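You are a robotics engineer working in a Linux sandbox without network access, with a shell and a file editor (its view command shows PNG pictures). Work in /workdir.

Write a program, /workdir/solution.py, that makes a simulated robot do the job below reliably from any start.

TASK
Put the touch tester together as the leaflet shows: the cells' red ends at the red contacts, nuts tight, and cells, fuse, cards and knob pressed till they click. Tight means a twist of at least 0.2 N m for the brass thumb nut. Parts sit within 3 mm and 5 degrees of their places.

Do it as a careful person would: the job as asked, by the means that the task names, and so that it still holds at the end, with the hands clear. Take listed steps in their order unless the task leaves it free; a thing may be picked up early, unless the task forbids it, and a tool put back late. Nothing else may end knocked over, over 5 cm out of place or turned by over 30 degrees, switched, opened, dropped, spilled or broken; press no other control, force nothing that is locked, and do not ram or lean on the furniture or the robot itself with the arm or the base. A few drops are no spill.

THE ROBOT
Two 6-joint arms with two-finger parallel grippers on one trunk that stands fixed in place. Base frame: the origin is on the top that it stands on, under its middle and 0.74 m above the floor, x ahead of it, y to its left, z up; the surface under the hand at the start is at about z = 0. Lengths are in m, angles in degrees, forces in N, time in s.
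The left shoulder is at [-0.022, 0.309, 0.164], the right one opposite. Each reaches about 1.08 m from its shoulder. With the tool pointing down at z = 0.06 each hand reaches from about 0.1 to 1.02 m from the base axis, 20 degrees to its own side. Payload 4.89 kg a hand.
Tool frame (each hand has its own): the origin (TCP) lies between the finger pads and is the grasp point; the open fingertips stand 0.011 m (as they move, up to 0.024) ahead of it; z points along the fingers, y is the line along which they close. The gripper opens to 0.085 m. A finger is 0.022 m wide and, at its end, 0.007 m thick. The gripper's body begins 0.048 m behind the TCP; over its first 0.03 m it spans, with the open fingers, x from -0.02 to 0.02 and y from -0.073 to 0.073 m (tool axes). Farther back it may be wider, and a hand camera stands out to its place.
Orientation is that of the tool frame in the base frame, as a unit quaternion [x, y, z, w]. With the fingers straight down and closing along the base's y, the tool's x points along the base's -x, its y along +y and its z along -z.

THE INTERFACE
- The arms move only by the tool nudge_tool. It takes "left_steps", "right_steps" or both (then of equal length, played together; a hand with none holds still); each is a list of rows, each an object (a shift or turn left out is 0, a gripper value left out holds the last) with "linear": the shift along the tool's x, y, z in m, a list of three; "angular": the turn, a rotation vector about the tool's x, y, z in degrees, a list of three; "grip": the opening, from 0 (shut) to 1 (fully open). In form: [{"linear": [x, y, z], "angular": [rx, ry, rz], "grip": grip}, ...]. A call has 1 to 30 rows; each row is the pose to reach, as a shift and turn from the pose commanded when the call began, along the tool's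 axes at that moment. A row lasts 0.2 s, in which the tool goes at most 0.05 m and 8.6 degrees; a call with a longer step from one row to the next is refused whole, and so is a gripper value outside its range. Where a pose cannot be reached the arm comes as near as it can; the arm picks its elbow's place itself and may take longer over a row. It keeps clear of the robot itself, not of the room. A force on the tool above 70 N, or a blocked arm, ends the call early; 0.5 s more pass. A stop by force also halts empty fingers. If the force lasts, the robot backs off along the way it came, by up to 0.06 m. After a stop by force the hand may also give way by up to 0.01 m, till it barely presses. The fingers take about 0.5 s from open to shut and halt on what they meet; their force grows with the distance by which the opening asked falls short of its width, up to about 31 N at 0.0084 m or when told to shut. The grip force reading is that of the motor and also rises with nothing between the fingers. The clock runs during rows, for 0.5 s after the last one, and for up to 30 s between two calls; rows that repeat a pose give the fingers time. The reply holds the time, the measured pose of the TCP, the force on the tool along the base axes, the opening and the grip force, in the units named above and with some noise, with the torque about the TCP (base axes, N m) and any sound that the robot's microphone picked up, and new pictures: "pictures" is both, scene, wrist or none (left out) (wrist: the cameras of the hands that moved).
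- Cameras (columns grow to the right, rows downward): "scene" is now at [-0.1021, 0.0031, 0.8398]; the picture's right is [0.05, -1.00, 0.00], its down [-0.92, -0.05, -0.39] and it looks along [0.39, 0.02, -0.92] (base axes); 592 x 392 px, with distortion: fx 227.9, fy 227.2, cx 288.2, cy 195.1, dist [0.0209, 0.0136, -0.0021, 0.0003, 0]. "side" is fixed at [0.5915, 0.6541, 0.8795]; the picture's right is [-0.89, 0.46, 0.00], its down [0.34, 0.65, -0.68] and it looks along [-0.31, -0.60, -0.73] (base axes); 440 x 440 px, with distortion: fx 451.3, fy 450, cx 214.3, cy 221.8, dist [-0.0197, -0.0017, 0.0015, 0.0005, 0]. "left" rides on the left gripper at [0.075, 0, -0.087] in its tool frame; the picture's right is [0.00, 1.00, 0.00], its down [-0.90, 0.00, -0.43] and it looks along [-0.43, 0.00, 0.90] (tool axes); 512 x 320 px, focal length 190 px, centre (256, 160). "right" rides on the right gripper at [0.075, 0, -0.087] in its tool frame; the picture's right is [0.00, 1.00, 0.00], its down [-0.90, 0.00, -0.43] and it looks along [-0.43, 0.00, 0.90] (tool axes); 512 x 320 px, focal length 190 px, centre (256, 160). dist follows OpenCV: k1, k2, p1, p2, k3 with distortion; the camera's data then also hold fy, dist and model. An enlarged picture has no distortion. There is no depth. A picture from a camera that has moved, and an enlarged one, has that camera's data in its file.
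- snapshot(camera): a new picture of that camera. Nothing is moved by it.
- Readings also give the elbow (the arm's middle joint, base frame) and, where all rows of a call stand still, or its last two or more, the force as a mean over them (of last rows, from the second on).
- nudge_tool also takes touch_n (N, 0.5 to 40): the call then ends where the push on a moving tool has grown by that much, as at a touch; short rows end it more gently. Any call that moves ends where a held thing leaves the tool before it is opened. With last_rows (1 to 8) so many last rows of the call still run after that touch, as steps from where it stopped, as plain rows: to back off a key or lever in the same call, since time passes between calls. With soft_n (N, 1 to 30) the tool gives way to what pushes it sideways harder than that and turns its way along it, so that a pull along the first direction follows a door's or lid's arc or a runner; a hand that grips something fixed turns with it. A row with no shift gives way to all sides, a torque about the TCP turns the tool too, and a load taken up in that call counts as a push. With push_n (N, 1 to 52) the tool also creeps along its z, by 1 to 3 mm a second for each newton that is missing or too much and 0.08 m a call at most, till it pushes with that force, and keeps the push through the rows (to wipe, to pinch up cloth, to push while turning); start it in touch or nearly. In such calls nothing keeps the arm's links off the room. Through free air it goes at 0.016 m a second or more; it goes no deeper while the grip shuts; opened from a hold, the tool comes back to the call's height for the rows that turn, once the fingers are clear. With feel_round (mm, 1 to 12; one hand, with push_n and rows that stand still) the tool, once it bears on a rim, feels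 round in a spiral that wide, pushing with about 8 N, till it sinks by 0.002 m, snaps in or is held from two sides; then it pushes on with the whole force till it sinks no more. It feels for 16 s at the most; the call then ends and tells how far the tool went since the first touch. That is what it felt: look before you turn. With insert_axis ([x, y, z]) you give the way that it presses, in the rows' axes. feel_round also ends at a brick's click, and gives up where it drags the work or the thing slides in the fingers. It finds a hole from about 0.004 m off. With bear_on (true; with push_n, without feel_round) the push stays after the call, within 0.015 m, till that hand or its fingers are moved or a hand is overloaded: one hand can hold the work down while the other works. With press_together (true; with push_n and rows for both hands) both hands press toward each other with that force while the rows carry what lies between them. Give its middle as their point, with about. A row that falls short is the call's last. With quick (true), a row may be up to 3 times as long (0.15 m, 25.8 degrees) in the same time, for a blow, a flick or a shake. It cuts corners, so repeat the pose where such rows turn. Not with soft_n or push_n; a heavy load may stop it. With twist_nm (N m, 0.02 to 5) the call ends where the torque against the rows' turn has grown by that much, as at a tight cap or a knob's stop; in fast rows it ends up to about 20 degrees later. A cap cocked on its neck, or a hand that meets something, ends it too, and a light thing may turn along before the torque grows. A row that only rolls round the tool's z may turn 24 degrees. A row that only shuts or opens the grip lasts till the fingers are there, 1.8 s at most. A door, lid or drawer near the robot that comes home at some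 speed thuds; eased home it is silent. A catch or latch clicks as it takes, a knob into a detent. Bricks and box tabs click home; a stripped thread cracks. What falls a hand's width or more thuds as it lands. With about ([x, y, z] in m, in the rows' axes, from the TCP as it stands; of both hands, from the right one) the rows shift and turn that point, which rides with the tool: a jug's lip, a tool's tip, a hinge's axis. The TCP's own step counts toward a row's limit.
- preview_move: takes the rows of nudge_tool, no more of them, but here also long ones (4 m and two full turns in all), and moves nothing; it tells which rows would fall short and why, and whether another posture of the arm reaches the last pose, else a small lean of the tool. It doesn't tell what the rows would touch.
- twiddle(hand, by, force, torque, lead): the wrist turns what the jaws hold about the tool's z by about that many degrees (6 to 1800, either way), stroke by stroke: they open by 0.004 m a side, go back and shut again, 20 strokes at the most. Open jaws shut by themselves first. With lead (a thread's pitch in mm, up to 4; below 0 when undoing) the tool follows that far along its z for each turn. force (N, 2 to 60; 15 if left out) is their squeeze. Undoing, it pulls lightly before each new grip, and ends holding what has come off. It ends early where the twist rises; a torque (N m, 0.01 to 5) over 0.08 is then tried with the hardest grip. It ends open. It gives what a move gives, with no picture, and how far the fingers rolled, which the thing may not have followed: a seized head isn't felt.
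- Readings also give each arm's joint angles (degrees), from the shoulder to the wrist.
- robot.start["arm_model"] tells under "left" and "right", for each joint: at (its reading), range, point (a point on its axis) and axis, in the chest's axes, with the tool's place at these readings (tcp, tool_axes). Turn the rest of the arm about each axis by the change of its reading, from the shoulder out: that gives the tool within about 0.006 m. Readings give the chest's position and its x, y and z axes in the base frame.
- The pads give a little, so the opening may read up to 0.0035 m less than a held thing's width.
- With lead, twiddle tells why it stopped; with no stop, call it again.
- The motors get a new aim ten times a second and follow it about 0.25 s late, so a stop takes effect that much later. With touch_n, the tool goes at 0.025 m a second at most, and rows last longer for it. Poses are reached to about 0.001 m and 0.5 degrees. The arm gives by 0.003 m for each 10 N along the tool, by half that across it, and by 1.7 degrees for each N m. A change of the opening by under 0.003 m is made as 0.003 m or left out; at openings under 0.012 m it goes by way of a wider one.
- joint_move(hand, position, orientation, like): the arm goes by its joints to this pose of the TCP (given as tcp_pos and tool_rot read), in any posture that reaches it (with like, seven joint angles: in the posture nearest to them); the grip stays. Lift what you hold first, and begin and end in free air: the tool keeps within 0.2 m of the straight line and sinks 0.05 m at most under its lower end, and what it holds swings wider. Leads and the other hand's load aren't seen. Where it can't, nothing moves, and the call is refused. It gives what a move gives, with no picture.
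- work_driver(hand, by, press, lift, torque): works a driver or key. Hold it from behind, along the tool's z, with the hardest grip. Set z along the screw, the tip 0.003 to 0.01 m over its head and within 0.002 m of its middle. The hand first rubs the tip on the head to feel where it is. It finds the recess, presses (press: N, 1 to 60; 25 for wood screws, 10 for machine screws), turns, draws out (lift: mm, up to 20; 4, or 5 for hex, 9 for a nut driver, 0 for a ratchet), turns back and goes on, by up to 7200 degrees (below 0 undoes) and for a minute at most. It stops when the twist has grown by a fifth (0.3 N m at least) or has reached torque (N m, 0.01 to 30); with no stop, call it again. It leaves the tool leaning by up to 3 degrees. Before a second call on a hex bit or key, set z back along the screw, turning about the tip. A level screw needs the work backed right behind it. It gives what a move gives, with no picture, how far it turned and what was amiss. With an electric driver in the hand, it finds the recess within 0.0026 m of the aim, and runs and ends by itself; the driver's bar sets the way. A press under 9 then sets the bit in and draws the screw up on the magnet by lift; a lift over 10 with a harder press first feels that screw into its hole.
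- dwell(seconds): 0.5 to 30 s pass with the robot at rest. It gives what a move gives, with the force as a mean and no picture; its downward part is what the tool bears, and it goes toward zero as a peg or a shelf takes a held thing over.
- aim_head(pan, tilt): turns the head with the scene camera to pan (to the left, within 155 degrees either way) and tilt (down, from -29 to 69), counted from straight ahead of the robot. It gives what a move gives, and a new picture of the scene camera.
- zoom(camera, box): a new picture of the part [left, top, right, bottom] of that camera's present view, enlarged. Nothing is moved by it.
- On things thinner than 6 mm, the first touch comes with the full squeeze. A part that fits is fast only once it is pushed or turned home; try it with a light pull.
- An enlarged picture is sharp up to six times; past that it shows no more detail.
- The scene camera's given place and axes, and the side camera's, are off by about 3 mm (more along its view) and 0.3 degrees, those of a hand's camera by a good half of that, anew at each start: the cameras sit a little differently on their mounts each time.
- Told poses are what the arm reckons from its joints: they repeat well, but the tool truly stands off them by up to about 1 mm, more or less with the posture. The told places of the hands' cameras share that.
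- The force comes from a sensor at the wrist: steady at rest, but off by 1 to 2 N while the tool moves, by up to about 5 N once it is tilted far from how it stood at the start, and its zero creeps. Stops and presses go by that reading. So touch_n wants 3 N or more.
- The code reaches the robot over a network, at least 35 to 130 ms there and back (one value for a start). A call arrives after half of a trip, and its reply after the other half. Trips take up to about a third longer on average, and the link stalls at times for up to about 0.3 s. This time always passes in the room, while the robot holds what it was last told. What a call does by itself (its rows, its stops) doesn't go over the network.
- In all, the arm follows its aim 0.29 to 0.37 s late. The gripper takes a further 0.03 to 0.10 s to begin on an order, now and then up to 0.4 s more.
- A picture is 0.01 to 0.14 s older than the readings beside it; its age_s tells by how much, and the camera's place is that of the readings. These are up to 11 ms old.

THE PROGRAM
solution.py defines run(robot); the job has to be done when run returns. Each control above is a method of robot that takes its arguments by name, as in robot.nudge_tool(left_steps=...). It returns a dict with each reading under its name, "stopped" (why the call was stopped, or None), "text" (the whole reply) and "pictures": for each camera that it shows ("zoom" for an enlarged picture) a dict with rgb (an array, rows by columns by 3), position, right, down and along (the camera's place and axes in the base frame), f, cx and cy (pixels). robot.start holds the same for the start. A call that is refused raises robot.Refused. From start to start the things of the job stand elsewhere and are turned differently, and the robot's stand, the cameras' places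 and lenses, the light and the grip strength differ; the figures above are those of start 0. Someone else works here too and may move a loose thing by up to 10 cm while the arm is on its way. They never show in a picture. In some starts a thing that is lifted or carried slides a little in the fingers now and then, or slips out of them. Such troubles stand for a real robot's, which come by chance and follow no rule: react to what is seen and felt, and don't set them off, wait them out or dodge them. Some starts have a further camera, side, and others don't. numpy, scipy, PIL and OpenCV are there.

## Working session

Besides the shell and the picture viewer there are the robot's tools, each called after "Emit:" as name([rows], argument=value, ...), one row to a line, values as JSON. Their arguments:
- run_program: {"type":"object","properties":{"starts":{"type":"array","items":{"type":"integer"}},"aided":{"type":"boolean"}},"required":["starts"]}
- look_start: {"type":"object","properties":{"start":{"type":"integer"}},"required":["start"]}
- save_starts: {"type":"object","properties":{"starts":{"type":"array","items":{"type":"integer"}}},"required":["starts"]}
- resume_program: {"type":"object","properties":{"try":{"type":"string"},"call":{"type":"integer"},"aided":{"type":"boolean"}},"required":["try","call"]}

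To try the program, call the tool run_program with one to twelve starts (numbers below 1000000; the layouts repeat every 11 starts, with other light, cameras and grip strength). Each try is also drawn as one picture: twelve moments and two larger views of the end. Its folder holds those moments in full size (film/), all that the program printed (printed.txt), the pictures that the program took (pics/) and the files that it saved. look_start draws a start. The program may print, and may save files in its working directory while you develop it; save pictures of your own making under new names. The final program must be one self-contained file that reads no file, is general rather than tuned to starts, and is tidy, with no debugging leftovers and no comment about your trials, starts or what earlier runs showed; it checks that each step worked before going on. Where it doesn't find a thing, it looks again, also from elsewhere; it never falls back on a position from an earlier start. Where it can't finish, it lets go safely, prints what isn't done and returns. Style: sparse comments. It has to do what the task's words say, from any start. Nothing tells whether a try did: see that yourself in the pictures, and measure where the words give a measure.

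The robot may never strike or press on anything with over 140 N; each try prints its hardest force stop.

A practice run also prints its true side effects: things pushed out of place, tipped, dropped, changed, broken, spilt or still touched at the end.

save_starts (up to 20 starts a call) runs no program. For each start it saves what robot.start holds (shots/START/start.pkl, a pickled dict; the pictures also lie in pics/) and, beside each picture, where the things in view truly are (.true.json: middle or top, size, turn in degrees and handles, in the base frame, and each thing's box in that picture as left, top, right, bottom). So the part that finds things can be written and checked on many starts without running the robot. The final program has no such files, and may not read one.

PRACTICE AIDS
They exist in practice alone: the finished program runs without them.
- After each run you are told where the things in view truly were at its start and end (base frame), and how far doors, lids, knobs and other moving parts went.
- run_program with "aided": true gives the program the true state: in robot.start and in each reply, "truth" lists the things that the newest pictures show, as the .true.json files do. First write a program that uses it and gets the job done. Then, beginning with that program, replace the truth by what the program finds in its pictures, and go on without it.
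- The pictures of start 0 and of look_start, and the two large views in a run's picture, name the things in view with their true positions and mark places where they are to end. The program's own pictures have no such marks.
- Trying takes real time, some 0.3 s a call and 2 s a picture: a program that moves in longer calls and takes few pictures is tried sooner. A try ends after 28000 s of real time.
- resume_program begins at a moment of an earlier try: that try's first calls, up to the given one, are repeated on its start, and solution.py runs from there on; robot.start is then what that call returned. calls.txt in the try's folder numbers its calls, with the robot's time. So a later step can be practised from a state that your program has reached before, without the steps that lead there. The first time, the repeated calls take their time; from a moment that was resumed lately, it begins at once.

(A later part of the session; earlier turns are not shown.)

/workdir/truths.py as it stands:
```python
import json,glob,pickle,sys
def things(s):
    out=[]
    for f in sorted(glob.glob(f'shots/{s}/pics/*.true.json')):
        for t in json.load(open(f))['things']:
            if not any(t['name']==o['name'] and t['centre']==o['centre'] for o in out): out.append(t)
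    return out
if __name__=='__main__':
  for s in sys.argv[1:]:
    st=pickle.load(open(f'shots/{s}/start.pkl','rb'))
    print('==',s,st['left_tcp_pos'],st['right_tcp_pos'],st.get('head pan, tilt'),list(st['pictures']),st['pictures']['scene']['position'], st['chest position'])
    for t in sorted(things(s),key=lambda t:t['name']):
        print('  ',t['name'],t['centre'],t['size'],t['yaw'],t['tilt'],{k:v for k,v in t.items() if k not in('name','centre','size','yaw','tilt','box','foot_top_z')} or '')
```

```bash
cd /workdir && cat src/f_plan.py src/g_work.py
```

```text
# ---------------------------------------------------------------- grips and seats

RISE = 0.05
STAGING = 45
TILTS = (0, 10, -10, 20, -20, 30, -30, 38, -38, 45, 52, 60)
PAD = np.array([p for p in grid([0, *np.arange(-11, 11.1, 0.5)], [0], np.arange(0, -37.5, -0.5))
                if math.hypot(max(abs(p[0]) - 6.5, 0), max(p[2] + 4.5, 0)) < 4.6])


class Grip:
    """The tool's pose in a part's frame. The pads close along `closing` round `centre`, reach `depth` past it
    along `inward`, and are tilted about the closing line; a positive tilt has the camera on the upper side."""

    def __init__(self, closing, inward, centre, depth, width, cost, tilt):
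        level = frame(inward, np.cross(closing, inward))
        pad = PAD @ rot(EY * tilt).T
        pad[:, 2] += depth - pad[:, 2].max()
        section = pad[np.abs(pad[:, 2]) < 0.6, 0]
        pad[:, 0] -= (section.min() + section.max()) / 2
        R = level @ rot(EY * tilt)
        self.T = at(*(centre + level @ pad[0] - R[:, 2] * tip(width)), R)
        self.centre, self.width, self.cost = centre * MM, width, cost + 0.1 * abs(tilt)


def grips(*specs, tilts=TILTS):
    return [Grip(closing * k, inward, np.array(centre, float), depth, width, cost, tilt)
            for closing, inwards, centre, depth, width, cost in specs
            for inward in inwards for k in (1, -1) for tilt in tilts]


def turns(axis, degrees):
    return np.array([pose(R=rot(axis * a)) for a in degrees])


class Fitting:
    """How a kind of part is held and put in. `turns` leave it as it is. It meets its mouth `entry` above its seat;
    one that clicks rests `slack` above it until its `top` is pressed. It can be laid down as `lying`, or be passed
    from a hand with one of the grips `giving` to the other with one of the grips `taking`."""

    def __init__(self, grips, turns, entry, lying, slack=0.0, top=None, giving=(), taking=()):
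        self.grips, self.turns, self.entry, self.lying = grips, turns, entry * MM, lying
        self.slack, self.top, self.giving, self.taking = slack * MM, top and top * MM, giving, taking


FITTINGS = {
    "board": Fitting(grips((EY, [-EZ], (6, 0, 8), 4.5, 38.1, 0), (EY, [-EZ], (-22, 0, 8), 4.5, 38.1, 25),
                           (EX, [-EZ], (6, 0, 8), 3.5, 9.1, 15)), turns(EZ, [0]), 7, at()),
    "cell": Fitting(grips((EY, [-EZ], (0, 0, 0), 6, 18, 0), (EY, [-EZ], (0, 0, 0), 3.5, 18, 10),
                          (EY, [-EZ], (16, 0, 0), 5, 18, 20), (EY, [-EZ], (-16, 0, 0), 5, 18, 20),
                          (EX, [-EZ], (0, 0, 0), 5, 65, 30)), turns(EX, (0, 15, -15, 30, -30)), 15, at(z=9), 4, 9),
    "fuse": Fitting(grips((EY, [EX, -EX], (0, 0, 13.7), 2, 19, 0), (EY, [-EZ, EZ], (0, 0, 13.7), 4, 19, 0),
                          (EX, [-EZ, EZ], (0, 0, 13.7), 2, 4.6, 0), (EX, [EY, -EY], (0, 0, 14.5), 3, 4.6, 5),
                          (EZ, [EX, -EX], (0, 0, 9.9), 2.2, 19.85, 15)), turns(EZ, (0, 180)), 7.6,
                    at(z=2.3, R=SIDEWAYS), 0, 19.85,
                    grips((EY, [EX, -EX], (0, 0, 2), 2.1, 19, 0), tilts=[0]) + grips((EY, [EZ], (0, 0, 10), 3, 19, 0)),
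                    grips((EX, [-EZ], (0, 0, 17), 2.6, 4.6, 0), tilts=[0])),
    "cover": Fitting(grips((EY, [-EZ], (0, -30, 22.5), 17, 11.6, 0), (EX, [-EZ], (0, -30, 18), 12.5, 64, 40)),
                     turns(EZ, [0]), 16, at()),
    "nut": Fitting(grips((EY, [-EZ], (0, 0, 10), 6, 25.4, 0)), turns(EZ, range(0, 360, 20)), 12, at()),
    "card": Fitting(grips((EX, [-EZ], (0, 0, 34), 6, 8.1, 0), (EX, [EY, -EY, EZ], (0, 0, 35), 4, 8.1, 20),
                          (EY, [-EZ, EZ], (0, 0, 34), 6, 30, 20), (EY, [EX, -EX], (0, 0, 34), 3, 30, 20)),
                    turns(EZ, (0, 180)), 21.3, at(z=4.05, R=SIDEWAYS), 0, 42,
                    grips((EY, [EX, -EX], (0, 0, 22), 3, 30, 0), tilts=[0]),
                    grips((EX, [-EZ], (0, 0, 38), 3, 8.1, 0), tilts=[0])),
    "knob": Fitting(grips((EY, [-EZ], (0, 0, 9), 5, 21.7, 0)), turns(EZ, range(0, 360, 20)), 11, at(), 0, 16)}


def fitting(thing):
    return FITTINGS[thing.kind.name.split()[-1]]


def pad_points(width):
    """Points on the fingers' ends, in the tool frame."""
    rim = [(x, 0) for x in (0, 3.3, 6.5)] + [(8.2, 0.35), (9.7, 1.3), (10.65, 2.8)] + [(11, z) for z in range(5, 36, 5)]
    points = [(x, y, z) for x, z in rim for y in (0, 3.3, 6.6)]
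    points += [(x, y, z) for x in (0, 3.5, 7) for y, z in ((11.55, 6.4), (13.55, 11.4), (13.55, 18), (13.55, 25))]
    points = np.array(points) * (1, 1, -1) + (0, width / 2, tip(width))
    return np.vstack([points * (i, j, 1) for i in (-1, 1) for j in (-1, 1)]) * MM


class Reach:
    """A way down to a part's pose with a grip: the tool's pose there, the opening, and how awkward it is."""

    def __init__(self, cost, T, opening, part):
        self.cost, self.T, self.opening, self.part = cost, T, opening, part


def lean(T):
    return np.degrees(np.arccos(np.clip(-T[..., 2, 2], -1, 1)))


def reach(arm, thing, grip, places, rise, aboard=False):
    """The best way in which an arm can hold a thing by a grip at one of some poses, and go `rise` straight up."""
    places = np.array(places)
    tools = places @ grip.T
    columns = np.repeat(tools[:, None], 5, axis=1)
    columns[:, :, 2, 3] += (0, 0.005, 0.012, 0.025, rise)
    joints = arm.chain.solve(columns).reshape(-1, 5, 6)
    spare = np.minimum(joints - LOWEST, HIGHEST - joints).min((1, 2))
    costs = lean(tools) * (1 if aboard else 0.4) + 60 * np.abs(tools[:, 2, 1]) + 0.03 * np.abs(joints[:, 0, 5])
    costs += 1.2 * np.maximum(0, 10 - spare)
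    good = (spare > 2) & (lean(tools) < 66) & (np.abs(tools[:, 2, 1]) < 0.55)
    best = None
    for k, play in itertools.product(np.argsort(np.where(good, costs, 1e9))[:good.sum()], (7, 4, 2.5)):
        cost, opening = costs[k] + 3 * (7 - play), min(grip.width + 2 * play, 85)
        if best and cost > best.cost - 1:
            continue
        pads = np.vstack([apply(T, pad_points(opening)) for T in columns[k, :3]] + [apply(tools[k], pad_points(grip.width))])
        if pads[:, 2].min() < -0.5 * MM or (own := arm.own_gaps(joints[k], opening, None, arm.other.at_home).min()) < 0:
            continue
        links = arm.room_gaps(joints[k], opening, skip=(thing, Room.RESTS), pads=False).min()
        tight = min(arm.room.distance(pads, (thing, Room.RESTS, Room.TABLE)).min(), links - 1 * MM)
        if tight > 0.7 * MM and Thing(thing.kind, places[k]).distance(pads[:len(pads) // 4]).min() > 0.5 * MM:
            sunk = 0.0 if aboard else np.mean(arm.room.from_rests(pads) < 0)
            cost += 12 * np.maximum(0, 1 - np.array([tight / 0.004, own / 0.015, links / 0.012])).sum()
            cost += 25 * (sunk > 0) + 200 * sunk
            if not best or cost < best.cost:
                best = Reach(cost, tools[k], opening, places[k])
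    return best


class Plan:
    """One arm takes a thing and puts it at its seat, lays it down elsewhere, or passes it on at `meeting`."""

    def __init__(self, arm, grip, take, put=None, staging=False, meeting=None, cost=0.0):
        self.arm, self.grip, self.take, self.put, self.staging, self.meeting = arm, grip, take, put, staging, meeting
        self.cost = cost + grip.cost + take.cost + (put.cost if put else 0)


class Planner:
    """Ways to get a thing to a seat, over which it hovers at some height."""

    def __init__(self, arms, thing, seat, hover):
        self.arms, self.room, self.thing, self.how, self.seat, self.hover = arms, arms[0].room, thing, fitting(thing), seat, hover
        self.puts = {}

    def put(self, arm, grip):
        if (arm, grip) not in self.puts:
            places = shifted(self.seat, EZ * self.how.slack) @ self.how.turns
            upright = lean(self.seat @ grip.T) < 32
            self.puts[arm, grip] = upright and reach(arm, self.thing, grip, places, self.hover, True)
        return self.puts[arm, grip]

    def take(self, arm, grip, T):
        return reach(arm, self.thing, grip, T @ self.how.turns, RISE)

    def direct(self, T):
        plans = []
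        for grip, arm in itertools.product(sorted(self.how.grips, key=lambda g: g.cost), self.arms):
            if grip.cost + lean(self.seat @ grip.T) < min([p.cost for p in plans], default=1e9) + 5:
                take = self.put(arm, grip) and self.take(arm, grip, T)
                if take:
                    plans.append(Plan(arm, grip, take, self.put(arm, grip)))
        return plans

    def passed(self, T):
        plans = []
        for arm, grip in itertools.product(self.arms, self.how.giving):
            take = self.take(arm, grip, T)
            for second in self.how.taking if take else ():
                put = self.put(arm.other, second)
                if put and apart(grip, second):
                    plans.append(Plan(arm, grip, take, put, meeting=second, cost=20))
        return plans

    def spots(self):
        """Poses in which the thing could lie clear of everything, the handiest first."""
        thing, lying = self.thing, self.how.lying
        lying = shifted(lying, -apply(lying, thing.kind.shape.middle) * (1, 1, 0))
        corners = apply(lying, thing.kind.shape.points)
        footprint = grid(*[np.linspace(corners[:, k].min(), corners[:, k].max(), 7) for k in (0, 1)], [0.01])
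        poses = np.array([flat(p, yaw) for p in grid(np.arange(0.03, 0.43, 0.03), np.arange(-0.45, 0.5, 0.03), [0])
                          for yaw in range(0, 360, 30)])
        points = np.einsum("nij,kj->nki", poses[:, :3, :3], footprint) + poses[:, None, :3, 3]
        clear = self.room.read(self.room.vacant(thing), points).min(1)
        radii = np.array([np.linalg.norm((poses[:, :3, 3] - arm.chain.base)[:, :2], axis=1) for arm in self.arms])
        costs = np.maximum(0, 0.33 - radii.min(0)) + np.maximum(0, poses[:, 0, 3] - 0.35) - np.minimum(clear, 0.06)
        costs += 0.05 * np.linalg.norm(poses[:, :3, 3] - thing.middle, axis=1) + 0.02 * np.random.default_rng(0).random(len(costs))
        return poses[np.argsort(np.where(clear > 0.008, costs, 9))[:min(40, np.sum(clear > 0.008))]] @ lying

    def staged(self, T, limit):
        takes = [(take.cost + grip.cost, arm, grip, take) for arm in self.arms for grip in self.how.grips
                 if (take := self.take(arm, grip, T))]
        plans = []
        for spot in self.spots() if takes else ():
            for cost, arm, grip, take in sorted(takes, key=lambda t: t[0])[:12]:
                put = cost + STAGING < limit and self.take(arm, grip, shifted(spot, EZ * 0.3 * MM))
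                onward = put and min(self.direct(spot) + self.passed(spot), key=lambda p: p.cost, default=None)
                if onward:
                    plans.append(Plan(arm, grip, take, put, staging=True, cost=STAGING + onward.cost))
                if put:
                    break
            if len(plans) > 3:
                break
        return plans

    def plans(self):
        T = self.thing.T
        plans = self.direct(T)
        if min([p.cost for p in plans], default=1e9) > STAGING:
            plans += self.passed(T)
        limit = min([p.cost for p in plans], default=1e9)
        if limit > STAGING + 30:
            plans += self.staged(T, limit - 15)
        return sorted(plans, key=lambda p: p.cost)


def apart(first, second):
    """Whether two hands can hold a thing at once."""
    between_tools = inv(first.T) @ second.T
    (a, ra), (b, rb) = gripper_balls(first.width + 8), gripper_balls(second.width + 8)
    gaps = np.linalg.norm(a[:, None] - apply(between_tools, b), axis=-1) - ra[:, None] - rb
    pads = finger_shape(first.width).distance(apply(between_tools, pad_points(second.width)))
    return pads.min() > 1.2 * MM and min(gaps[14:].min(), gaps[:, 14:].min()) > 3 * MM


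def meetings(giver, held, grip):
    """Tool poses of both hands at which the giver's load can be taken over with a grip, the best first."""
    taker = giver.other
    toward = heading(giver.chain.base - taker.chain.base)
    axes = [frame(rot(EZ * (toward + swing)) @ rot(EY * -tilt) @ -EZ, EX) @ rot(EZ * roll)
            for tilt in (20, 45, 70, 95) for swing in (-30, 0, 30) for roll in range(0, 360, 30)]
    spots = grid((0.22, 0.29, 0.36), np.arange(-0.2, 0.21, 0.1), (0.14, 0.2, 0.27))
    takers = np.array([pose(p, R) for p in spots for R in axes])
    givers = takers @ inv(grip.T) @ inv(held)
    paths = [np.stack([T, T @ at(z=-55)], 1) for T in (givers, takers)]
    joints = [arm.chain.solve(path).reshape(-1, 2, 6) for arm, path in zip((giver, taker), paths)]
    spare = np.min([np.minimum(q - LOWEST, HIGHEST - q).min((1, 2)) for q in joints], axis=0)
    costs = np.maximum(lean(givers), lean(takers)) + 2 * np.maximum(0, 20 - spare) + 200 * takers[:, 2, 3]
    costs += 20 * (giver.room.read(giver.room.bare, takers[:, :3, 3]) < 0.03)
    for k in np.argsort(np.where(spare > 4, costs, 1e9))[:min(300, np.sum(spare > 4))]:
        hands = list(zip((giver, taker), (q[k] for q in joints), (giver.width + 8, grip.width + 8)))
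        bodies = [arm.body(q[:1], width) for arm, q, width in hands]
        if all(arm.own_gaps(q, width, None, body, True).min() > 0.004 and arm.room_gaps(q, width).min() > 0.02
               for (arm, q, width), body in zip(hands, bodies[::-1])):
            yield givers[k], takers[k]


# ---------------------------------------------------------------- handling the parts

class Hands(Bench):
    """Takes, carries and lets go."""

    def sharpen(self, arm, thing):
        """A last look before a grip, from the posture that will take the thing."""
        view = arm.look(thing.bounds(0.008), 1.1)
        view.screens += [(t.kind.shape, t.T) for t in self.room.things
                         if t is not thing and np.linalg.norm(t.middle - thing.middle) < t.kind.reach + 0.06]
        if not shows([view], thing.kind, thing.T):
            raise Setback(f"the {thing.kind.name} is no longer where it was")
        T, score = refine([view], thing.kind, thing.T, (2, 2, 0.3, 0.5, 0.5, 1.5), 1.2 * MM)
        if score > 0.25 and gap(T, thing.T)[0] < 3 * MM:
            thing.T = at_rest(thing.kind, T)

    def close_on(self, arm, thing, grip):
        arm.fingers(0)
        if not holds(arm, grip.width):
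            arm.fingers(min(grip.width + 14, 85))
            raise Setback(f"the {thing.kind.name} did not come between the pads")
        self.room.things.remove(thing)
        arm.load, arm.grasp = (thing, squared(inv(arm.T) @ thing.T, grip)), grip

    def take(self, arm, thing, grip, way):
        turn = inv(thing.T) @ way.part
        self.use(arm).fingers(way.opening)
        if not arm.go(shifted(way.T, EZ * RISE), [way.T]):
            raise Setback(f"there is no way to the {thing.kind.name}")
        self.sharpen(arm, thing)
        thing.T = thing.T @ turn
        goal = thing.T @ grip.T
        arm.line(shifted(goal, EZ * 0.035))
        arm.line(goal, 0.005, hold=1, touch_n=6)
        if arm.T[2, 3] - goal[2, 3] > 2.5 * MM:
            arm.line(shifted(goal, EZ * RISE))
            raise Setback(f"the fingers met something beside the {thing.kind.name}")
        try:
            self.close_on(arm, thing, grip)
        finally:
            arm.line(shifted(arm.aim, EZ * RISE), 0.008)

    def gauge(self, arm):
        """Looks how the load really sits between the pads."""
        thing, held = arm.load
        if not holds(arm, arm.grasp.width):
            raise Setback(f"the {thing.kind.name} slipped out")
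        thing.T = arm.T @ held
        view = arm.look(apply(thing.T, thing.kind.hull), 1.25)
        T, score = refine([view], thing.kind, view.tool @ held, (3, 0.3, 1, 0.5, 4, 0.5), 1.5 * MM, view.tool[:3, :3],
                          thing.kind.shape)
        arm.load = (thing, inv(view.tool) @ T)
        return score

    def pass_on(self, giver, grip):
        """The other hand takes the load over."""
        taker, (thing, held) = giver.other, giver.load
        opening = grip.width + 9
        taker.fingers(opening)
        for hold, meet in itertools.islice(meetings(giver, held, grip), 8):
            if self.use(giver).go(hold) and taker.go(meet @ at(z=-55), [meet]):
                break
        else:
            raise Setback("the hands cannot meet")
        self.gauge(giver)
        thing.T, views = giver.T @ giver.load[1], []
        for side in (-28, 28):
            spot = meet @ at(0, side, -50)
            if taker.free(spot[None])[0]:
                taker.line(spot, hold=1)
                views.append(taker.look(thing.bounds(0.006), 1.1))
                views[-1].screens.append((finger_shape(giver.width), giver.T))
        T, score = refine(views, thing.kind, thing.T, (2, 2, 2, 1, 1, 1), 2 * MM, shape=thing.kind.shape)
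        if score > 0.25 and gap(T, thing.T)[0] < 4 * MM:
            thing.T = T
        goal = pose((thing.T @ grip.T)[:3, 3], meet[:3, :3])
        taker.line(goal @ at(z=-22))
        taker.line(goal, 0.004, hold=1, touch_n=4)
        taker.fingers(0)
        if not holds(taker, grip.width):
            taker.fingers(opening)
            taker.line(meet @ at(z=-55))
            raise Setback(f"the {thing.kind.name} was missed in passing it on")
        taker.load, taker.grasp, giver.load = (thing, squared(inv(taker.T) @ thing.T, grip)), grip, None
        giver.fingers(giver.width + 9)
        giver.line(giver.aim @ at(z=-55))
        self.use(taker)

    def let_go(self, arm, opening):
        thing, held = arm.load
        thing.T = arm.T @ held
        arm.fingers(opening)
        arm.load = None
        self.room.things.append(thing)


def holds(arm, width):
    return width - min(4.0, 0.6 * width) < arm.width < width + 2


def squared(held, grip):
    """Where a thing's pose in the tool frame ends up once the pads have centred it."""
    closing = held[:3, :3] @ grip.T[:3, 1]
    centre = apply(held, grip.centre)
    R = rot(np.degrees(np.cross(closing, EY))) @ held[:3, :3]
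    return pose(centre * (1, 0, 1) - R @ grip.centre, R)
```

```bash
cd /workdir && cat exp/dev.py exp/e9lib.py exp/e9.py exp/e10.py exp/e11.py exp/q1.py exp/off.py; ls runs | tail -30; cat mont.py
```

```text
import pickle, os, time
class Spy:
    """dev wrapper: counts calls, optional echo"""
    def __init__(self, robot, first=0):
        self.r, self.n, self.echo, self.start, self.Refused, self.last = robot, first, False, robot.start, robot.Refused, robot.start
    def __getattr__(self, name):
        f = getattr(self.r, name)
        def g(**k):
            try: r = f(**k)
            except self.Refused as x:
                print('refused', name, x); raise
            self.n += 1
            if 'truth' in r: self.truth = r['truth']
            if name == 'preview_move':
                if 'every row is in reach' not in r['text']: print('preview:', r['text'][:160].replace('\n', ' '))
            elif name != 'zoom':
                self.last = r
                extra = [l for l in r['text'].split('\n') if not l.startswith(('t:', 'left_', 'right_', 'left joints', 'right joints', 'chest', 'head pan'))]
                extra = [l for l in extra if 'as much as was asked' not in l]
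                if extra and (self.echo or r['stopped']): print('  [%d]' % self.n, name, '|', ' / '.join(extra)[:500])
            return r
        return g
def save_state(b, name):
    st = dict(n=b.spy.n, covered=b.room.covered, room=(b.room.mat, b.room.wall, b.room.cartons, b.room.leaflet),
              things=[(t.kind.name, t.T, t.seat) for t in b.room.things],
              arms=[dict(correction=a.correction, mount=a.mount, mat=a.mat, aim=a.aim) for a in b.arms],
              extra={k: v for k, v in vars(b).items() if isinstance(v, (int, float, np.ndarray))})
    pickle.dump(st, open(name + '.st', 'wb'))
    print('== saved', name, 'call', b.spy.n)
def load_state(cls, robot, path):
    st = pickle.load(open(path, 'rb')); spy = Spy(robot, st['n'])
    class R: pass
    base = pickle.load(open('/workdir/shots/0/start.pkl', 'rb'))
    spy.start = {**base, **{k: v for k, v in robot.start.items() if k not in ('pictures',)}}
    b = cls(spy); b.spy = spy
    b.room.mat, b.room.wall, b.room.cartons, b.room.leaflet = st['room']; b.room.covered = st.get('covered', b.room.covered); b.room.chart([])
    for n, T, seat in st['things']:
        t = Thing(KINDS[n], T); t.seat = seat; b.room.things.append(t)
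    for a, d in zip(b.arms, st['arms']):
        vars(a).update(d)
        if gap(a.aim, a.T)[0] > 0.0015: a.aim = a.T.copy()
    vars(b).update(st['extra'])
    return b
def ps(T): return '%s %s' % ((T[:3, 3] * 1000).round(1), rotvec(T[:3, :3]).round(1))
TN={'cover':'tester cover','chassis':'touch tester chassis','board':'main board','cell':'cell','nut':'brass thumb nut','knob':'round knob','fuse':'fuse'}
def tr(b, name):
    return [((np.array(t['centre']) * 1000).round(1).tolist(), round(t.get('yaw', 0), 1), t.get('tilt')) for t in getattr(b.spy, 'truth', []) if t['name'] == TN.get(name, name.replace(' card', ' model card'))]


def named(b, name): return [t for t in b.room.things if t.kind.name == name and t.seat is None]
def rel(arm, goal): return '%s F %s' % (((arm.T[:3, 3] - goal[:3, 3]) * 1000).round(2), np.round(arm.force, 1))
def bring(b, name, seat, hover, aside=None):
    ch = named(b, 'chassis')[0]; t = named(b, name)[0]; how = fitting(t); t.T = at_rest(t.kind, t.T)
    p = Planner(b.arms, t, ch.T @ seat, hover).plans()[0]
    p.arm.fingers(p.take.opening)
    print(name, 'inspect', b.inspect(t, p.arm, shifted(p.take.T, EZ * RISE)), ps(t.T), tr(b, name))
    p = Planner(b.arms, t, ch.T @ seat, hover).plans()[0]; arm = p.arm
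    print(' plan', arm.name, round(p.cost), 'lean', lean(p.take.T).round(), lean(p.put.T).round(), 'w', p.grip.width, bool(p.meeting), p.staging)
    b.take(arm, t, p.grip, p.take)
    print(' width', arm.width, 'held-nominal', ps(arm.load[1] @ p.grip.T), 'F', arm.force)
    if p.meeting:
        s = b.gauge(arm); print(' gauge', round(s, 2), ps(arm.load[1] @ arm.grasp.T))
        b.pass_on(arm, p.meeting); arm = arm.other
        print(' passed', arm.width, 'held-nominal', ps(arm.load[1] @ arm.grasp.T))
    turn = inv(ch.T @ seat) @ shifted(p.put.part, -EZ * how.slack)
    top = shifted(p.put.T, EZ * hover)
    assert arm.go(shifted(top, ch.T[:3, :3] @ aside * MM) if aside else top)
    s = b.gauge(arm); print(' gauge', round(s, 2), ps(arm.load[1] @ arm.grasp.T), 'at', (apply(arm.T @ arm.load[1], t.kind.shape.middle) * 1000).round(1), tr(b, name))
    S = ch.T @ seat
    v = arm.look(apply(S, t.kind.shape.middle * (1, 1, 0)) + np.vstack([np.eye(3), -np.eye(3)])[[0, 1, 3, 4]] * (t.kind.reach + 0.03), 1.0)
    base = ([o for o in b.room.things if o.seat is not None and o.kind.name == 'cover'] + [ch])[0]
    v.screens += [(t.kind.shape, arm.T @ arm.load[1])] + [(o.kind.shape, o.T) for o in b.room.things if o.seat is not None and o is not base]
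    T, s = fit([v], base.kind.shape, base.T, (2, 2, 0.3, 0.1, 0.1, 0.7), 5); print(' unit', round(s, 2), ps(inv(base.T) @ T))
    D = T @ inv(base.T)
    for o in b.room.things:
        if o is ch or o.seat is not None: o.T = D @ o.T
    goal = ch.T @ seat @ turn @ inv(arm.load[1])
    b.spy.echo = True
    if aside: arm.line(shifted(goal, EZ * hover))
    arm.line(shifted(goal, EZ * (how.entry + 0.004)), 0.01, hold=1)
    print(' over', rel(arm, goal), rotvec(arm.T[:3, :3] @ goal[:3, :3].T).round(2))
    r = arm.line(shifted(goal, -EZ * 0.003), 0.002, hold=1, touch_n=10)
    print(' touch', bool(r), rel(arm, goal))
    arm.look(apply(S, t.kind.hull))
    return t, arm, p, goal
def leave(b, t, arm, p, seat):
    ch = named(b, 'chassis')[0]
    if arm.load: b.let_go(arm, p.put.opening)
    t.seat = seat; t.T = ch.T @ seat
    arm.line(shifted(arm.aim, EZ * 0.03))
    arm.look(apply(t.T, t.kind.hull)); print(' after', tr(b, t.kind.name), (apply(t.T, t.kind.shape.middle) * 1000).round(1))
def press(b, t, arm):
    how = fitting(t); arm.fingers(0)
    goal = pose(apply(t.T, EZ * how.top) + EZ * tip(0) * MM, frame(-EZ, arm.aim[:3, 0]))
    arm.line(shifted(goal, EZ * 0.012))
    for f in (4, 40, 40):
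        r = arm.line(shifted(goal, -EZ * 0.016), 0.002, touch_n=f); print(' press', f, bool(r), rel(arm, goal))
    arm.line(shifted(goal, EZ * 0.04)); arm.look(apply(t.T, t.kind.hull)); print(' after', tr(b, t.kind.name))


def named(b, name): return [t for t in b.room.things if t.kind.name == name and t.seat is None]
def rel(arm, goal): return '%s F %s' % (((arm.T[:3, 3] - goal[:3, 3]) * 1000).round(2), np.round(arm.force, 1))
def bring(b, name, seat, hover, aside=None):
    ch = named(b, 'chassis')[0]; t = named(b, name)[0]; how = fitting(t); t.T = at_rest(t.kind, t.T)
    p = Planner(b.arms, t, ch.T @ seat, hover).plans()[0]
    p.arm.fingers(p.take.opening)
    print(name, 'inspect', b.inspect(t, p.arm, shifted(p.take.T, EZ * RISE)), ps(t.T), tr(b, name))
    p = Planner(b.arms, t, ch.T @ seat, hover).plans()[0]; arm = p.arm
    print(' plan', arm.name, round(p.cost), 'lean', lean(p.take.T).round(), lean(p.put.T).round(), 'w', p.grip.width, bool(p.meeting), p.staging)
    b.take(arm, t, p.grip, p.take)
    print(' width', arm.width, 'held-nominal', ps(arm.load[1] @ p.grip.T), 'F', arm.force)
    if p.meeting:
        s = b.gauge(arm); print(' gauge', round(s, 2), ps(arm.load[1] @ arm.grasp.T))
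        b.pass_on(arm, p.meeting); arm = arm.other
        print(' passed', arm.width, 'held-nominal', ps(arm.load[1] @ arm.grasp.T))
    turn = inv(ch.T @ seat) @ shifted(p.put.part, -EZ * how.slack)
    top = shifted(p.put.T, EZ * hover)
    assert arm.go(shifted(top, ch.T[:3, :3] @ aside * MM) if aside else top)
    s = b.gauge(arm); print(' gauge', round(s, 2), ps(arm.load[1] @ arm.grasp.T), 'at', (apply(arm.T @ arm.load[1], t.kind.shape.middle) * 1000).round(1), tr(b, name))
    S = ch.T @ seat
    v = arm.look(apply(S, t.kind.shape.middle * (1, 1, 0)) + np.vstack([np.eye(3), -np.eye(3)])[[0, 1, 3, 4]] * (t.kind.reach + 0.03), 1.0)
    base = ([o for o in b.room.things if o.seat is not None and o.kind.name == 'cover'] + [ch])[0]
    v.screens += [(t.kind.shape, arm.T @ arm.load[1])] + [(o.kind.shape, o.T) for o in b.room.things if o.seat is not None and o is not base]
    T, s = fit([v], base.kind.shape, base.T, (2, 2, 0.3, 0.1, 0.1, 0.7), 5); print(' unit', round(s, 2), ps(inv(base.T) @ T))
    D = T @ inv(base.T)
    for o in b.room.things:
        if o is ch or o.seat is not None: o.T = D @ o.T
    goal = ch.T @ seat @ turn @ inv(arm.load[1])
    b.spy.echo = True
    if aside: arm.line(shifted(goal, EZ * hover))
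    arm.line(shifted(goal, EZ * (how.entry + 0.004)), 0.01, hold=1)
    print(' over', rel(arm, goal), rotvec(arm.T[:3, :3] @ goal[:3, :3].T).round(2))
    r = arm.line(shifted(goal, -EZ * 0.003), 0.002, hold=1, touch_n=10)
    print(' touch', bool(r), rel(arm, goal))
    arm.look(apply(S, t.kind.hull))
    return t, arm, p, goal
def leave(b, t, arm, p, seat):
    ch = named(b, 'chassis')[0]
    if arm.load: b.let_go(arm, p.put.opening)
    t.seat = seat; t.T = ch.T @ seat
    arm.line(shifted(arm.aim, EZ * 0.03))
    arm.look(apply(t.T, t.kind.hull)); print(' after', tr(b, t.kind.name), (apply(t.T, t.kind.shape.middle) * 1000).round(1))
def press(b, t, arm):
    how = fitting(t); arm.fingers(0)
    goal = pose(apply(t.T, EZ * how.top) + EZ * tip(0) * MM, frame(-EZ, arm.aim[:3, 0]))
    arm.line(shifted(goal, EZ * 0.012))
    for f in (4, 40, 40):
        r = arm.line(shifted(goal, -EZ * 0.016), 0.002, touch_n=f); print(' press', f, bool(r), rel(arm, goal))
    arm.line(shifted(goal, EZ * 0.04)); arm.look(apply(t.T, t.kind.hull)); print(' after', tr(b, t.kind.name))
def run(robot):
    b = load_state(Hands, robot, '/workdir/runs/013_start12/s2.st')
    seat = at(0, -52, 10)
    t, arm, p, goal = bring(b, 'fuse', seat, 0.057); leave(b, t, arm, p, seat); press(b, t, arm); b.spy.echo = False; save_state(b, 's3')
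    t, arm, p, goal = bring(b, 'cover', COVER_SEAT, 0.034, (0, 100, 0)); leave(b, t, arm, p, COVER_SEAT); b.spy.echo = False; save_state(b, 's4')
    seat = at(-88, -20, 39)
    t, arm, p, goal = bring(b, 'nut', seat, 0.03)
    for k in range(3):
        r = arm.call('twiddle', hand=arm.name, by=1800, torque=0.26, lead=1.0); print(' twiddle', rel(arm, goal), arm.width, rotvec(arm.T[:3, :3] @ goal[:3, :3].T).round(1), tr(b, 'nut'))
        arm.aim = arm.T.copy(); arm.look(apply(goal @ arm.load[1], t.kind.hull)); print(tr(b, 'nut'), tr(b, 'chassis'))
    leave(b, t, arm, p, seat)
def run(robot):
    global RISE
    b = load_state(Hands, robot, '/workdir/runs/018_start12/s3.st')
    ch = named(b, 'chassis')[0]; t = named(b, 'cover')[0]
    t.T = at_rest(t.kind, t.T)
    p = Planner(b.arms, t, ch.T @ COVER_SEAT, 0.034).plans()[0]; arm = p.arm
    arm.fingers(p.take.opening); b.inspect(t, arm, shifted(p.take.T, EZ * RISE))
    p = Planner(b.arms, t, ch.T @ COVER_SEAT, 0.034).plans()[0]
    arm.go(shifted(p.take.T, EZ * RISE)); arm.line(p.take.T, 0.005, hold=1); b.close_on(arm, t, p.grip)
    base = arm.chain.base; G = arm.aim.copy()
    def corner():
        c = apply(arm.T @ arm.load[1], np.array([-105, -90, 1.5]) * MM); return round(np.linalg.norm((c - base)[:2]) * 1000, 1), round(c[2] * 1000, 1)
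    for h in (0.006, 0.012):
        arm.line(shifted(G, EZ * h), 0.004, hold=3); print('lift', corner(), arm.force)
    arm.line(shifted(G, EZ * 0.012 + EX * 0.04), 0.006, hold=3); print(' gauge', b.gauge(arm), ps(arm.load[1] @ arm.grasp.T), arm.force)
    for h in (0.012, 0.022, 0.032, 0.045, 0.06, 0.08, 0.11):
        arm.line(shifted(G, EZ * h + EX * 0.04), 0.006, hold=2)
        r = arm.line(shifted(G, EZ * h - EX * 0.02), 0.003, touch_n=3); print(h, bool(r), corner(), arm.force)
        arm.line(shifted(G, EZ * h + EX * 0.04), 0.006)
    print(' gauge', b.gauge(arm), ps(arm.load[1] @ arm.grasp.T), arm.force)
def run(robot):
    b = load_state(Hands, robot, '/workdir/runs/018_start12/s3.st')
    L, R = b.arms; b.park(R); R.fingers(0)
    base = L.chain.base * (1, 1, 0); first = True
    for bearing in (-45, -90, -135):
        d = rot(EZ * bearing) @ EX
        toward = unit((base + d * 0.1 - R.chain.base) * (1, 1, 0))
        for z in (0.01, 0.03, 0.045, 0.06, 0.08, 0.11):
            Rm = frame(unit(-d * 0.9 - EZ * 0.45), EZ)
            P = lambda r: pose(base + d * r + EZ * z - Rm[:, 2] * tip(0) * MM, Rm)
            far = shifted(P(0.22), EZ * 0.1)
            rows = paced(straight(R.aim, far), 0.1, 20) + [P(0.2)] + [P(r) for r in np.arange(0.15, 0.05, -0.006)]
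            n0 = len(rows) - 17
            txt = robot.preview_move(right_steps=R.rows(rows))['text']
            print(bearing, z, n0, txt[:230 if first else 150].replace('\n', ' ')); first = False
exec(open('/workdir/exp/off.py').read())
SEATS=[('board',BOARD_SEAT),('cell',at(-52,-52,21)),('cell',at(52,-52,21)),('fuse',at(0,-52,10.3)),('cover',COVER_SEAT),('nut',at(-88,-20,39)),('nut',at(88,-20,39))]+[(c+' card',at(x,30,17.7)) for c,x in zip(CARD_COLOURS,SLOTS)]+[('knob',at(60,30,41))]
def normal(t):
    n=t.kind.name
    if n=='cell':
        x=t.T[:3,0]; y=unit(np.cross(EZ,x)); t.T=pose(t.T[:3,3],np.column_stack([x,y,np.cross(x,y)]))
    if n in('nut','knob'): t.T=pose(t.T[:3,3])
for d in LOOKS[int(sys.argv[1])::2]:
    room,arms=fakeworld(d); ch=[t for t in room.things if t.kind.name=='chassis'][0]; done=[]
    print('L',startof(d)%11,'chassis',ch.T[:2,3].round(2),round(heading(ch.T[:3,0])))
    for name,seat in SEATS:
        t=[t for t in room.things if t.kind.name==name and t not in done][0]; normal(t); f=fitting(t); S=ch.T@seat; t0=time.time()
        plans=Planner(arms,t,S,0.055).plans()
        if plans:
            p=plans[0]; x=''
            if p.meeting:
                room.things.remove(t); m=next(meetings(p.arm,inv(p.grip.T),p.meeting),None); room.things.append(t)
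                x='pass '+('NO MEETING' if m is None else f'{m[1][:3,3].round(2)} {lean(m[0]):.0f}/{lean(m[1]):.0f}')
            if p.staging: x=f'stage {p.put.part[:2,3].round(2)}'
            if p.cost>45 or x or time.time()-t0>6: print(f'   {name:10s} {t.middle[:2].round(2)} {p.arm.name:5s} c{p.cost:.0f} w{p.grip.width} take {p.take.cost:.0f}/{lean(p.take.T):.0f}deg +{p.take.opening-p.grip.width:.0f} put {p.put.cost:.0f}/{lean(p.put.T):.0f}deg {x} {time.time()-t0:.1f}s')
        else: print(f'   {name:10s} {t.middle[:2].round(2)} NONE {time.time()-t0:.1f}s')
        t.T=S; done.append(t)
import pickle,glob,sys,json,os,time
import numpy as np, cv2
src=''.join(open(f).read() for f in sorted(glob.glob('/workdir/src/[a-z]_*.py')))
exec(compile(src,'src','exec'))
def loadsurvey(d):
    log,truth=pickle.load(open(d+'/survey.pkl','rb'))
    views=[]
    for e in log:
        t=e['told']
        v=View(dict(rgb=e['rgb'],f=e['f'],cx=e['c'][0],cy=e['c'][1],position=t[:3,3],right=t[:3,0],down=t[:3,1],along=t[:3,2]))
        v.T=e['T']; v.tool=e['tool']; v.hand=e['hand']; v.poses=e['poses']; v.width=e['width']
        v.screens=[(gripper_shape(v.width),v.tool)]
        views.append(v)
    if len(views)>12:
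        out=[]
        for k in range(0,len(views),4):
            a,b,c,d=views[k:k+4]
            rgb=np.vstack([np.hstack([a.rgb,b.rgb]),np.hstack([c.rgb,d.rgb])[80:]]); t=a.told
            v=View(dict(rgb=rgb,f=a.f,cx=a.centre[0],cy=a.centre[1],position=t[:3,3],right=t[:3,0],down=t[:3,1],along=t[:3,2]))
            for n in 'T tool hand poses width screens'.split(): setattr(v,n,getattr(a,n))
            out.append(v)
        views=out
    return views
def truth(s):
    sys.path.insert(0,'/workdir')
    from truths import things
    out=[]
    for k in (s%11,s%11+11):
        if k<20:
            for t in things(k):
                if not any(t['name']==o['name'] and np.allclose(t['centre'],o['centre'],atol=0.01) for o in out): out.append(t)
    return out
RUNS=sorted(d for d in glob.glob('/workdir/runs/0[01]*_start*') if os.path.exists(d+'/survey.pkl') and '008' not in d)
def startof(d): return int(d.split('start')[-1])
CH={'left':Chain([0.06,0.42,0.164]),'right':Chain([0.06,-0.42,0.164])}
def prep(views):
    mats={h:mat_colour([v for v in views if v.hand==h] or views) for h in CH}
    for v in views:
        caps={h:CH[h].links(CH[h].solve(v.poses[h]))[0][0] for h in CH}
        v.bars=np.vstack([STAND]+[c[:7] if h==v.hand else c for h,c in caps.items()])
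        paint(v,mats[v.hand])
    return views
TN={'cover':'tester cover','chassis':'touch tester chassis','board':'main board','cell':'cell','nut':'brass thumb nut','knob':'round knob','fuse':'fuse'}
def truthof(tr,name): return [t for t in tr if t['name']==TN.get(name,name.replace(' card',' model card'))]
PAL={GREY:(70,70,70),MAT:(0,110,110),RED:(255,0,0),ORANGE:(255,130,0),YELLOW:(255,255,0),GREEN:(0,255,0),BLUE:(0,0,255),PURPLE:(200,0,255),WHITE:(255,255,255)}
def labimg(v):
    im=np.zeros_like(v.rgb)
    for k,c in PAL.items(): im[v.labels==k]=c
    return im
def undump(e):
    t=e['told']
    v=View(dict(rgb=e['rgb'],f=e['f'],cx=e['c'][0],cy=e['c'][1],position=t[:3,3],right=t[:3,0],down=t[:3,1],along=t[:3,2]))
    v.T=e['T']; v.tool=e['tool']; v.bars=e['bars']; v.labels=e['labels']
    v.screens=[(Shape(hiding=[c*1000 for c in cs]),T) for cs,T in e['screens']]
    return v
def overlay(v,items,gain=1.3):
    im=np.clip(v.rgb*gain,0,255).astype(np.uint8).copy()
    for shape,T in items:
        _,_,p,_=edge_samples(v,shape,T,3.0)
        for x,y in v.project(apply(T,p)): im[min(int(y),im.shape[0]-1),min(int(x),im.shape[1]-1)]=(255,0,255)
    return im
def show(ims,cols=3,scale=1.0,out='v/m.png'):
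    from PIL import Image
    sys.path.insert(0,'/workdir')
    from mont import mont
    mont([Image.fromarray(i) for i in ims],out,cols,scale)
class FakeArm(Arm):
    def __init__(self,name,room):
        self.name,self.room,self.chain=name,room,CH[name]; self.load=None; self.width=85
        self.T=pose(np.array([0.4,-0.52,0.35])*self.chain.flip,DOWN); self.aim=self.T.copy(); self.home=self.T.copy(); self.at_home=self.body()
def fakeworld(d):
    D=pickle.load(open(d+'/look.pkl','rb')); room=Room()
    room.mat,room.wall,room.cartons,room.leaflet=D['room']; room.bare=room.measure(room.mat)
    room.things=[Thing(KINDS[n],T) for n,T0,T,_ in D['close']]
    arms=[FakeArm(n,room) for n in ('left','right')]; arms[0].other,arms[1].other=arms[::-1]
    return room,arms
LOOKS=sorted(glob.glob('/workdir/runs/01[12]_start*'),key=lambda d:startof(d)%11)
010_start1
010_start10
010_start14
010_start2
010_start4
010_start6
010_start7
010_start8
010_start9
011_start7
012_start11
012_start12
012_start13
012_start15
012_start16
012_start17
012_start19
012_start20
012_start21
012_start25
013_start12
014_start12
015_start12
016_start12
017_start12
018_start12
019_start12
020_start12
021_start12
022_start12
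import sys,glob
from PIL import Image,ImageDraw
def mont(fs,out,cols=3,scale=1.0,gamma=1.0):
    ims=[Image.open(f).convert('RGB') if isinstance(f,str) else f for f in fs]
    w=int(max(i.width for i in ims)*scale);h=int(max(i.height for i in ims)*scale)
    W=Image.new('RGB',(w*min(cols,len(ims)),h*((len(ims)+cols-1)//cols)))
    for k,(f,im) in enumerate(zip(fs,ims)):
        if gamma!=1: im=im.point(lambda v:int(255*(v/255)**gamma))
        im=im.resize((int(im.width*scale),int(im.height*scale)),Image.LANCZOS)
        if isinstance(f,str): ImageDraw.Draw(im).text((2,2),f.split('/')[-1][:-4],fill=(255,255,0))
        W.paste(im,((k%cols)*w,(k//cols)*h))
    W.save(out)
if __name__=='__main__':
    # mont.py RUN nums(comma/ranges) [cols scale gamma]
    run=sorted(glob.glob(f'runs/{int(sys.argv[1]):03d}_*'))[0] if '_' not in sys.argv[1] else 'runs/'+sys.argv[1]
    ns=[]
    for p in sys.argv[2].split(','):
        a=p.split('-'); ns+=list(range(int(a[0]),int(a[-1])+1))
    fs=[f for n in ns for f in sorted(glob.glob(f'{run}/pics/{n:03d}_*.png'))]
    a=sys.argv[3:]
    mont(fs,'v/m.png',int(a[0]) if a else 3,float(a[1]) if len(a)>1 else 1,float(a[2]) if len(a)>2 else 1)
```

```bash
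cd /workdir
cat runs/022_start12/printed.txt | cut -c1-260; cat runs/021_start12/printed.txt | cut -c1-200; python truths.py 12 | head -30
```

```text
lift (np.float64(94.7), np.float64(7.1)) [-0.21 -0.46 -3.05]
lift (np.float64(94.5), np.float64(13.4)) [-0.69  0.24 -2.97]
 gauge 0.965308666229248 [-1.2  0.  -0.5] [-0.   0.  -0.1] [ 0.2  -0.76 -2.56]
0.012 False (np.float64(83.0), np.float64(13.4)) [-0.4 -0.3 -1.7]
0.022 False (np.float64(83.2), np.float64(23.4)) [ 0.4 -0.8 -2.5]
0.032 False (np.float64(83.3), np.float64(33.2)) [ 0.2 -0.4 -2.7]
0.045 True (np.float64(99.7), np.float64(46.0)) [-0.9 -5.6 -2.5]
0.06 True (np.float64(99.4), np.float64(61.2)) [-0.2 -4.1 -2.5]
0.08 False (np.float64(82.6), np.float64(81.3)) [ 0.1 -0.8 -3.5]
0.11 False (np.float64(82.3), np.float64(111.2)) [ 0.6 -0.6 -3.5]
 gauge 0.9587342143058777 [-1.3  0.1 -0.6] [ 0.2 -0.1  0.1] [-0.1 -1.4 -3.1]
-45 0.01 10 right hand would fall short: row 11, 12, 13, 14, 15, 16, 17, 18, 19, 20, 21, 22, 23, 24, 25, 26, 27 (row 11: the arm would meet the other arm; short by 0.008 m and 0.0 degrees; no clear po
-45 0.03 10 right hand would fall short: row 11, 12, 13, 14, 15, 16, 17, 18, 19, 20, 21, 22, 23, 24, 25, 26, 27 (row 11: the arm would meet the other arm; short b
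-45 0.045 10 right hand would fall short: row 10, 11, 12, 13, 14, 15, 16, 17, 18, 19, 20, 21, 22, 23, 24, 25, 26, 27 (row 10: the arm would meet the other arm; sho
-45 0.06 10 right hand would fall short: row 10, 11, 12, 13, 14, 15, 16, 17, 18, 19, 20, 21, 22, 23, 24, 25, 26, 27 (row 10: the arm would meet the other arm; sho
-45 0.08 10 right hand would fall short: row 10, 11, 12, 13, 14, 15, 16, 17, 18, 19, 20, 21, 22, 23, 24, 25, 26, 27 (row 10: the arm would meet the other arm; sho
-45 0.11 9 right hand would fall short: row 9, 10, 11, 12, 13, 14, 15, 16, 17, 18, 19, 20, 21, 22, 23, 24, 25, 26 (row 9: the arm would meet the other arm; short
-90 0.01 10 right hand would fall short: row 10, 11, 12, 13, 14, 15, 16, 17, 18, 19, 20, 21, 22, 23, 24, 25, 26, 27 (row 10: the arm would meet the robot's body; 
-90 0.03 10 right hand would fall short: row 10, 11, 12, 13, 14, 15, 16, 17, 18, 19, 20, 21, 22, 23, 24, 25, 26, 27 (row 10: the arm would meet the robot's body; 
-90 0.045 10 right hand would fall short: row 10, 11, 12, 13, 14, 15, 16, 17, 18, 19, 20, 21, 22, 23, 24, 25, 26, 27 (row 10: the arm would meet the robot's body; 
-90 0.06 9 right hand would fall short: row 10, 11, 12, 13, 14, 15, 16, 17, 18, 19, 20, 21, 22, 23, 24, 25, 26 (row 10: the arm would meet the robot's body; shor
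-90 0.08 9 right hand would fall short: row 10, 11, 12, 13, 14, 15, 16, 17, 18, 19, 20, 21, 22, 23, 24, 25, 26 (row 10: the arm would meet the robot's body; shor
-90 0.11 9 right hand would fall short: row 10, 11, 12, 13, 14, 15, 16, 17, 18, 19, 20, 21, 22, 23, 24, 25, 26 (row 10: the arm would meet the robot's body; shor
-135 0.01 11 right hand would fall short: row 7, 8, 9, 10, 11, 12, 13, 14, 15, 16, 17, 18, 19, 20, 21, 22, 23, 24, 25, 26, 27, 28 (row 7: the arm would meet the ro
-135 0.03 11 right hand would fall short: row 7, 8, 9, 10, 11, 12, 13, 14, 15, 16, 17, 18, 19, 20, 21, 22, 23, 24, 25, 26, 27, 28 (row 7: the arm would meet the ro
-135 0.045 11 right hand would fall short: row 7, 8, 9, 10, 11, 12, 13, 14, 15, 16, 17, 18, 19, 20, 21, 22, 23, 24, 25, 26, 27, 28 (row 7: the arm would meet the ro
-135 0.06 11 right hand would fall short: row 7, 8, 9, 10, 11, 12, 13, 14, 15, 16, 17, 18, 19, 20, 21, 22, 23, 24, 25, 26, 27, 28 (row 7: the arm would meet the ro
-135 0.08 11 right hand would fall short: row 7, 8, 9, 10, 11, 12, 13, 14, 15, 16, 17, 18, 19, 20, 21, 22, 23, 24, 25, 26, 27, 28 (row 7: the arm would meet the ro
-135 0.11 11 right hand would fall short: row 7, 8, 9, 10, 11, 12, 13, 14, 15, 16, 17, 18, 19, 20, 21, 22, 23, 24, 25, 26, 27, 28 (row 7: the arm would meet the ro
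== 12 [0.6414, 0.0893, 0.2436] [0.5733, -0.4378, 0.3141] None ['scene', 'right', 'left', 'side'] [0.3679 0.8327 0.7578] [-0.0001, 0.0001, 0.164]
   blue model card [0.252, -0.279, 0.026] [0.008, 0.03, 0.042] -87.0 1 
   brass thumb nut [0.289, 0.418, 0.007] [0.026, 0.026, 0.014] -91.0 0 
   brass thumb nut [0.24, 0.515, 0.007] [0.026, 0.026, 0.014] -4.0 0 
   cell [0.288, -0.458, 0.009] [0.065, 0.018, 0.018] -126.0 9 
   cell [0.345, -0.406, 0.009] [0.065, 0.018, 0.018] 40.0 63 
   fuse [0.362, -0.248, 0.003] [0.005, 0.019, 0.02] 127.0 90 
   main board [0.04, -0.215, 0.028] [0.15, 0.05, 0.036] -3.0 8 
   red model card [0.247, -0.183, 0.026] [0.008, 0.03, 0.042] -87.0 1 
   round knob [0.349, 0.426, 0.008] [0.022, 0.022, 0.016] -157.0 0 
   sealed cragfil carton [0.567, -0.435, 0.052] [0.1, 0.165, 0.103] -93.0 0 
   sealed cragfil carton [0.573, -0.56, 0.052] [0.1, 0.165, 0.103] -88.0 0 
   tester cover [0.219, 0.249, 0.014] [0.21, 0.18, 0.028] -88.0 0 
   tester leaflet [0.514, 0.011, 0.133] [0.42, 0.193, 0.265] -104.0 0 
   touch tester chassis [0.218, 0.006, 0.026] [0.21, 0.18, 0.051] -18.0 0 
   white model card [0.246, -0.152, 0.026] [0.008, 0.03, 0.042] -87.0 1 
   yellow model card [0.25, -0.247, 0.026] [0.008, 0.03, 0.042] -87.0 1 
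```

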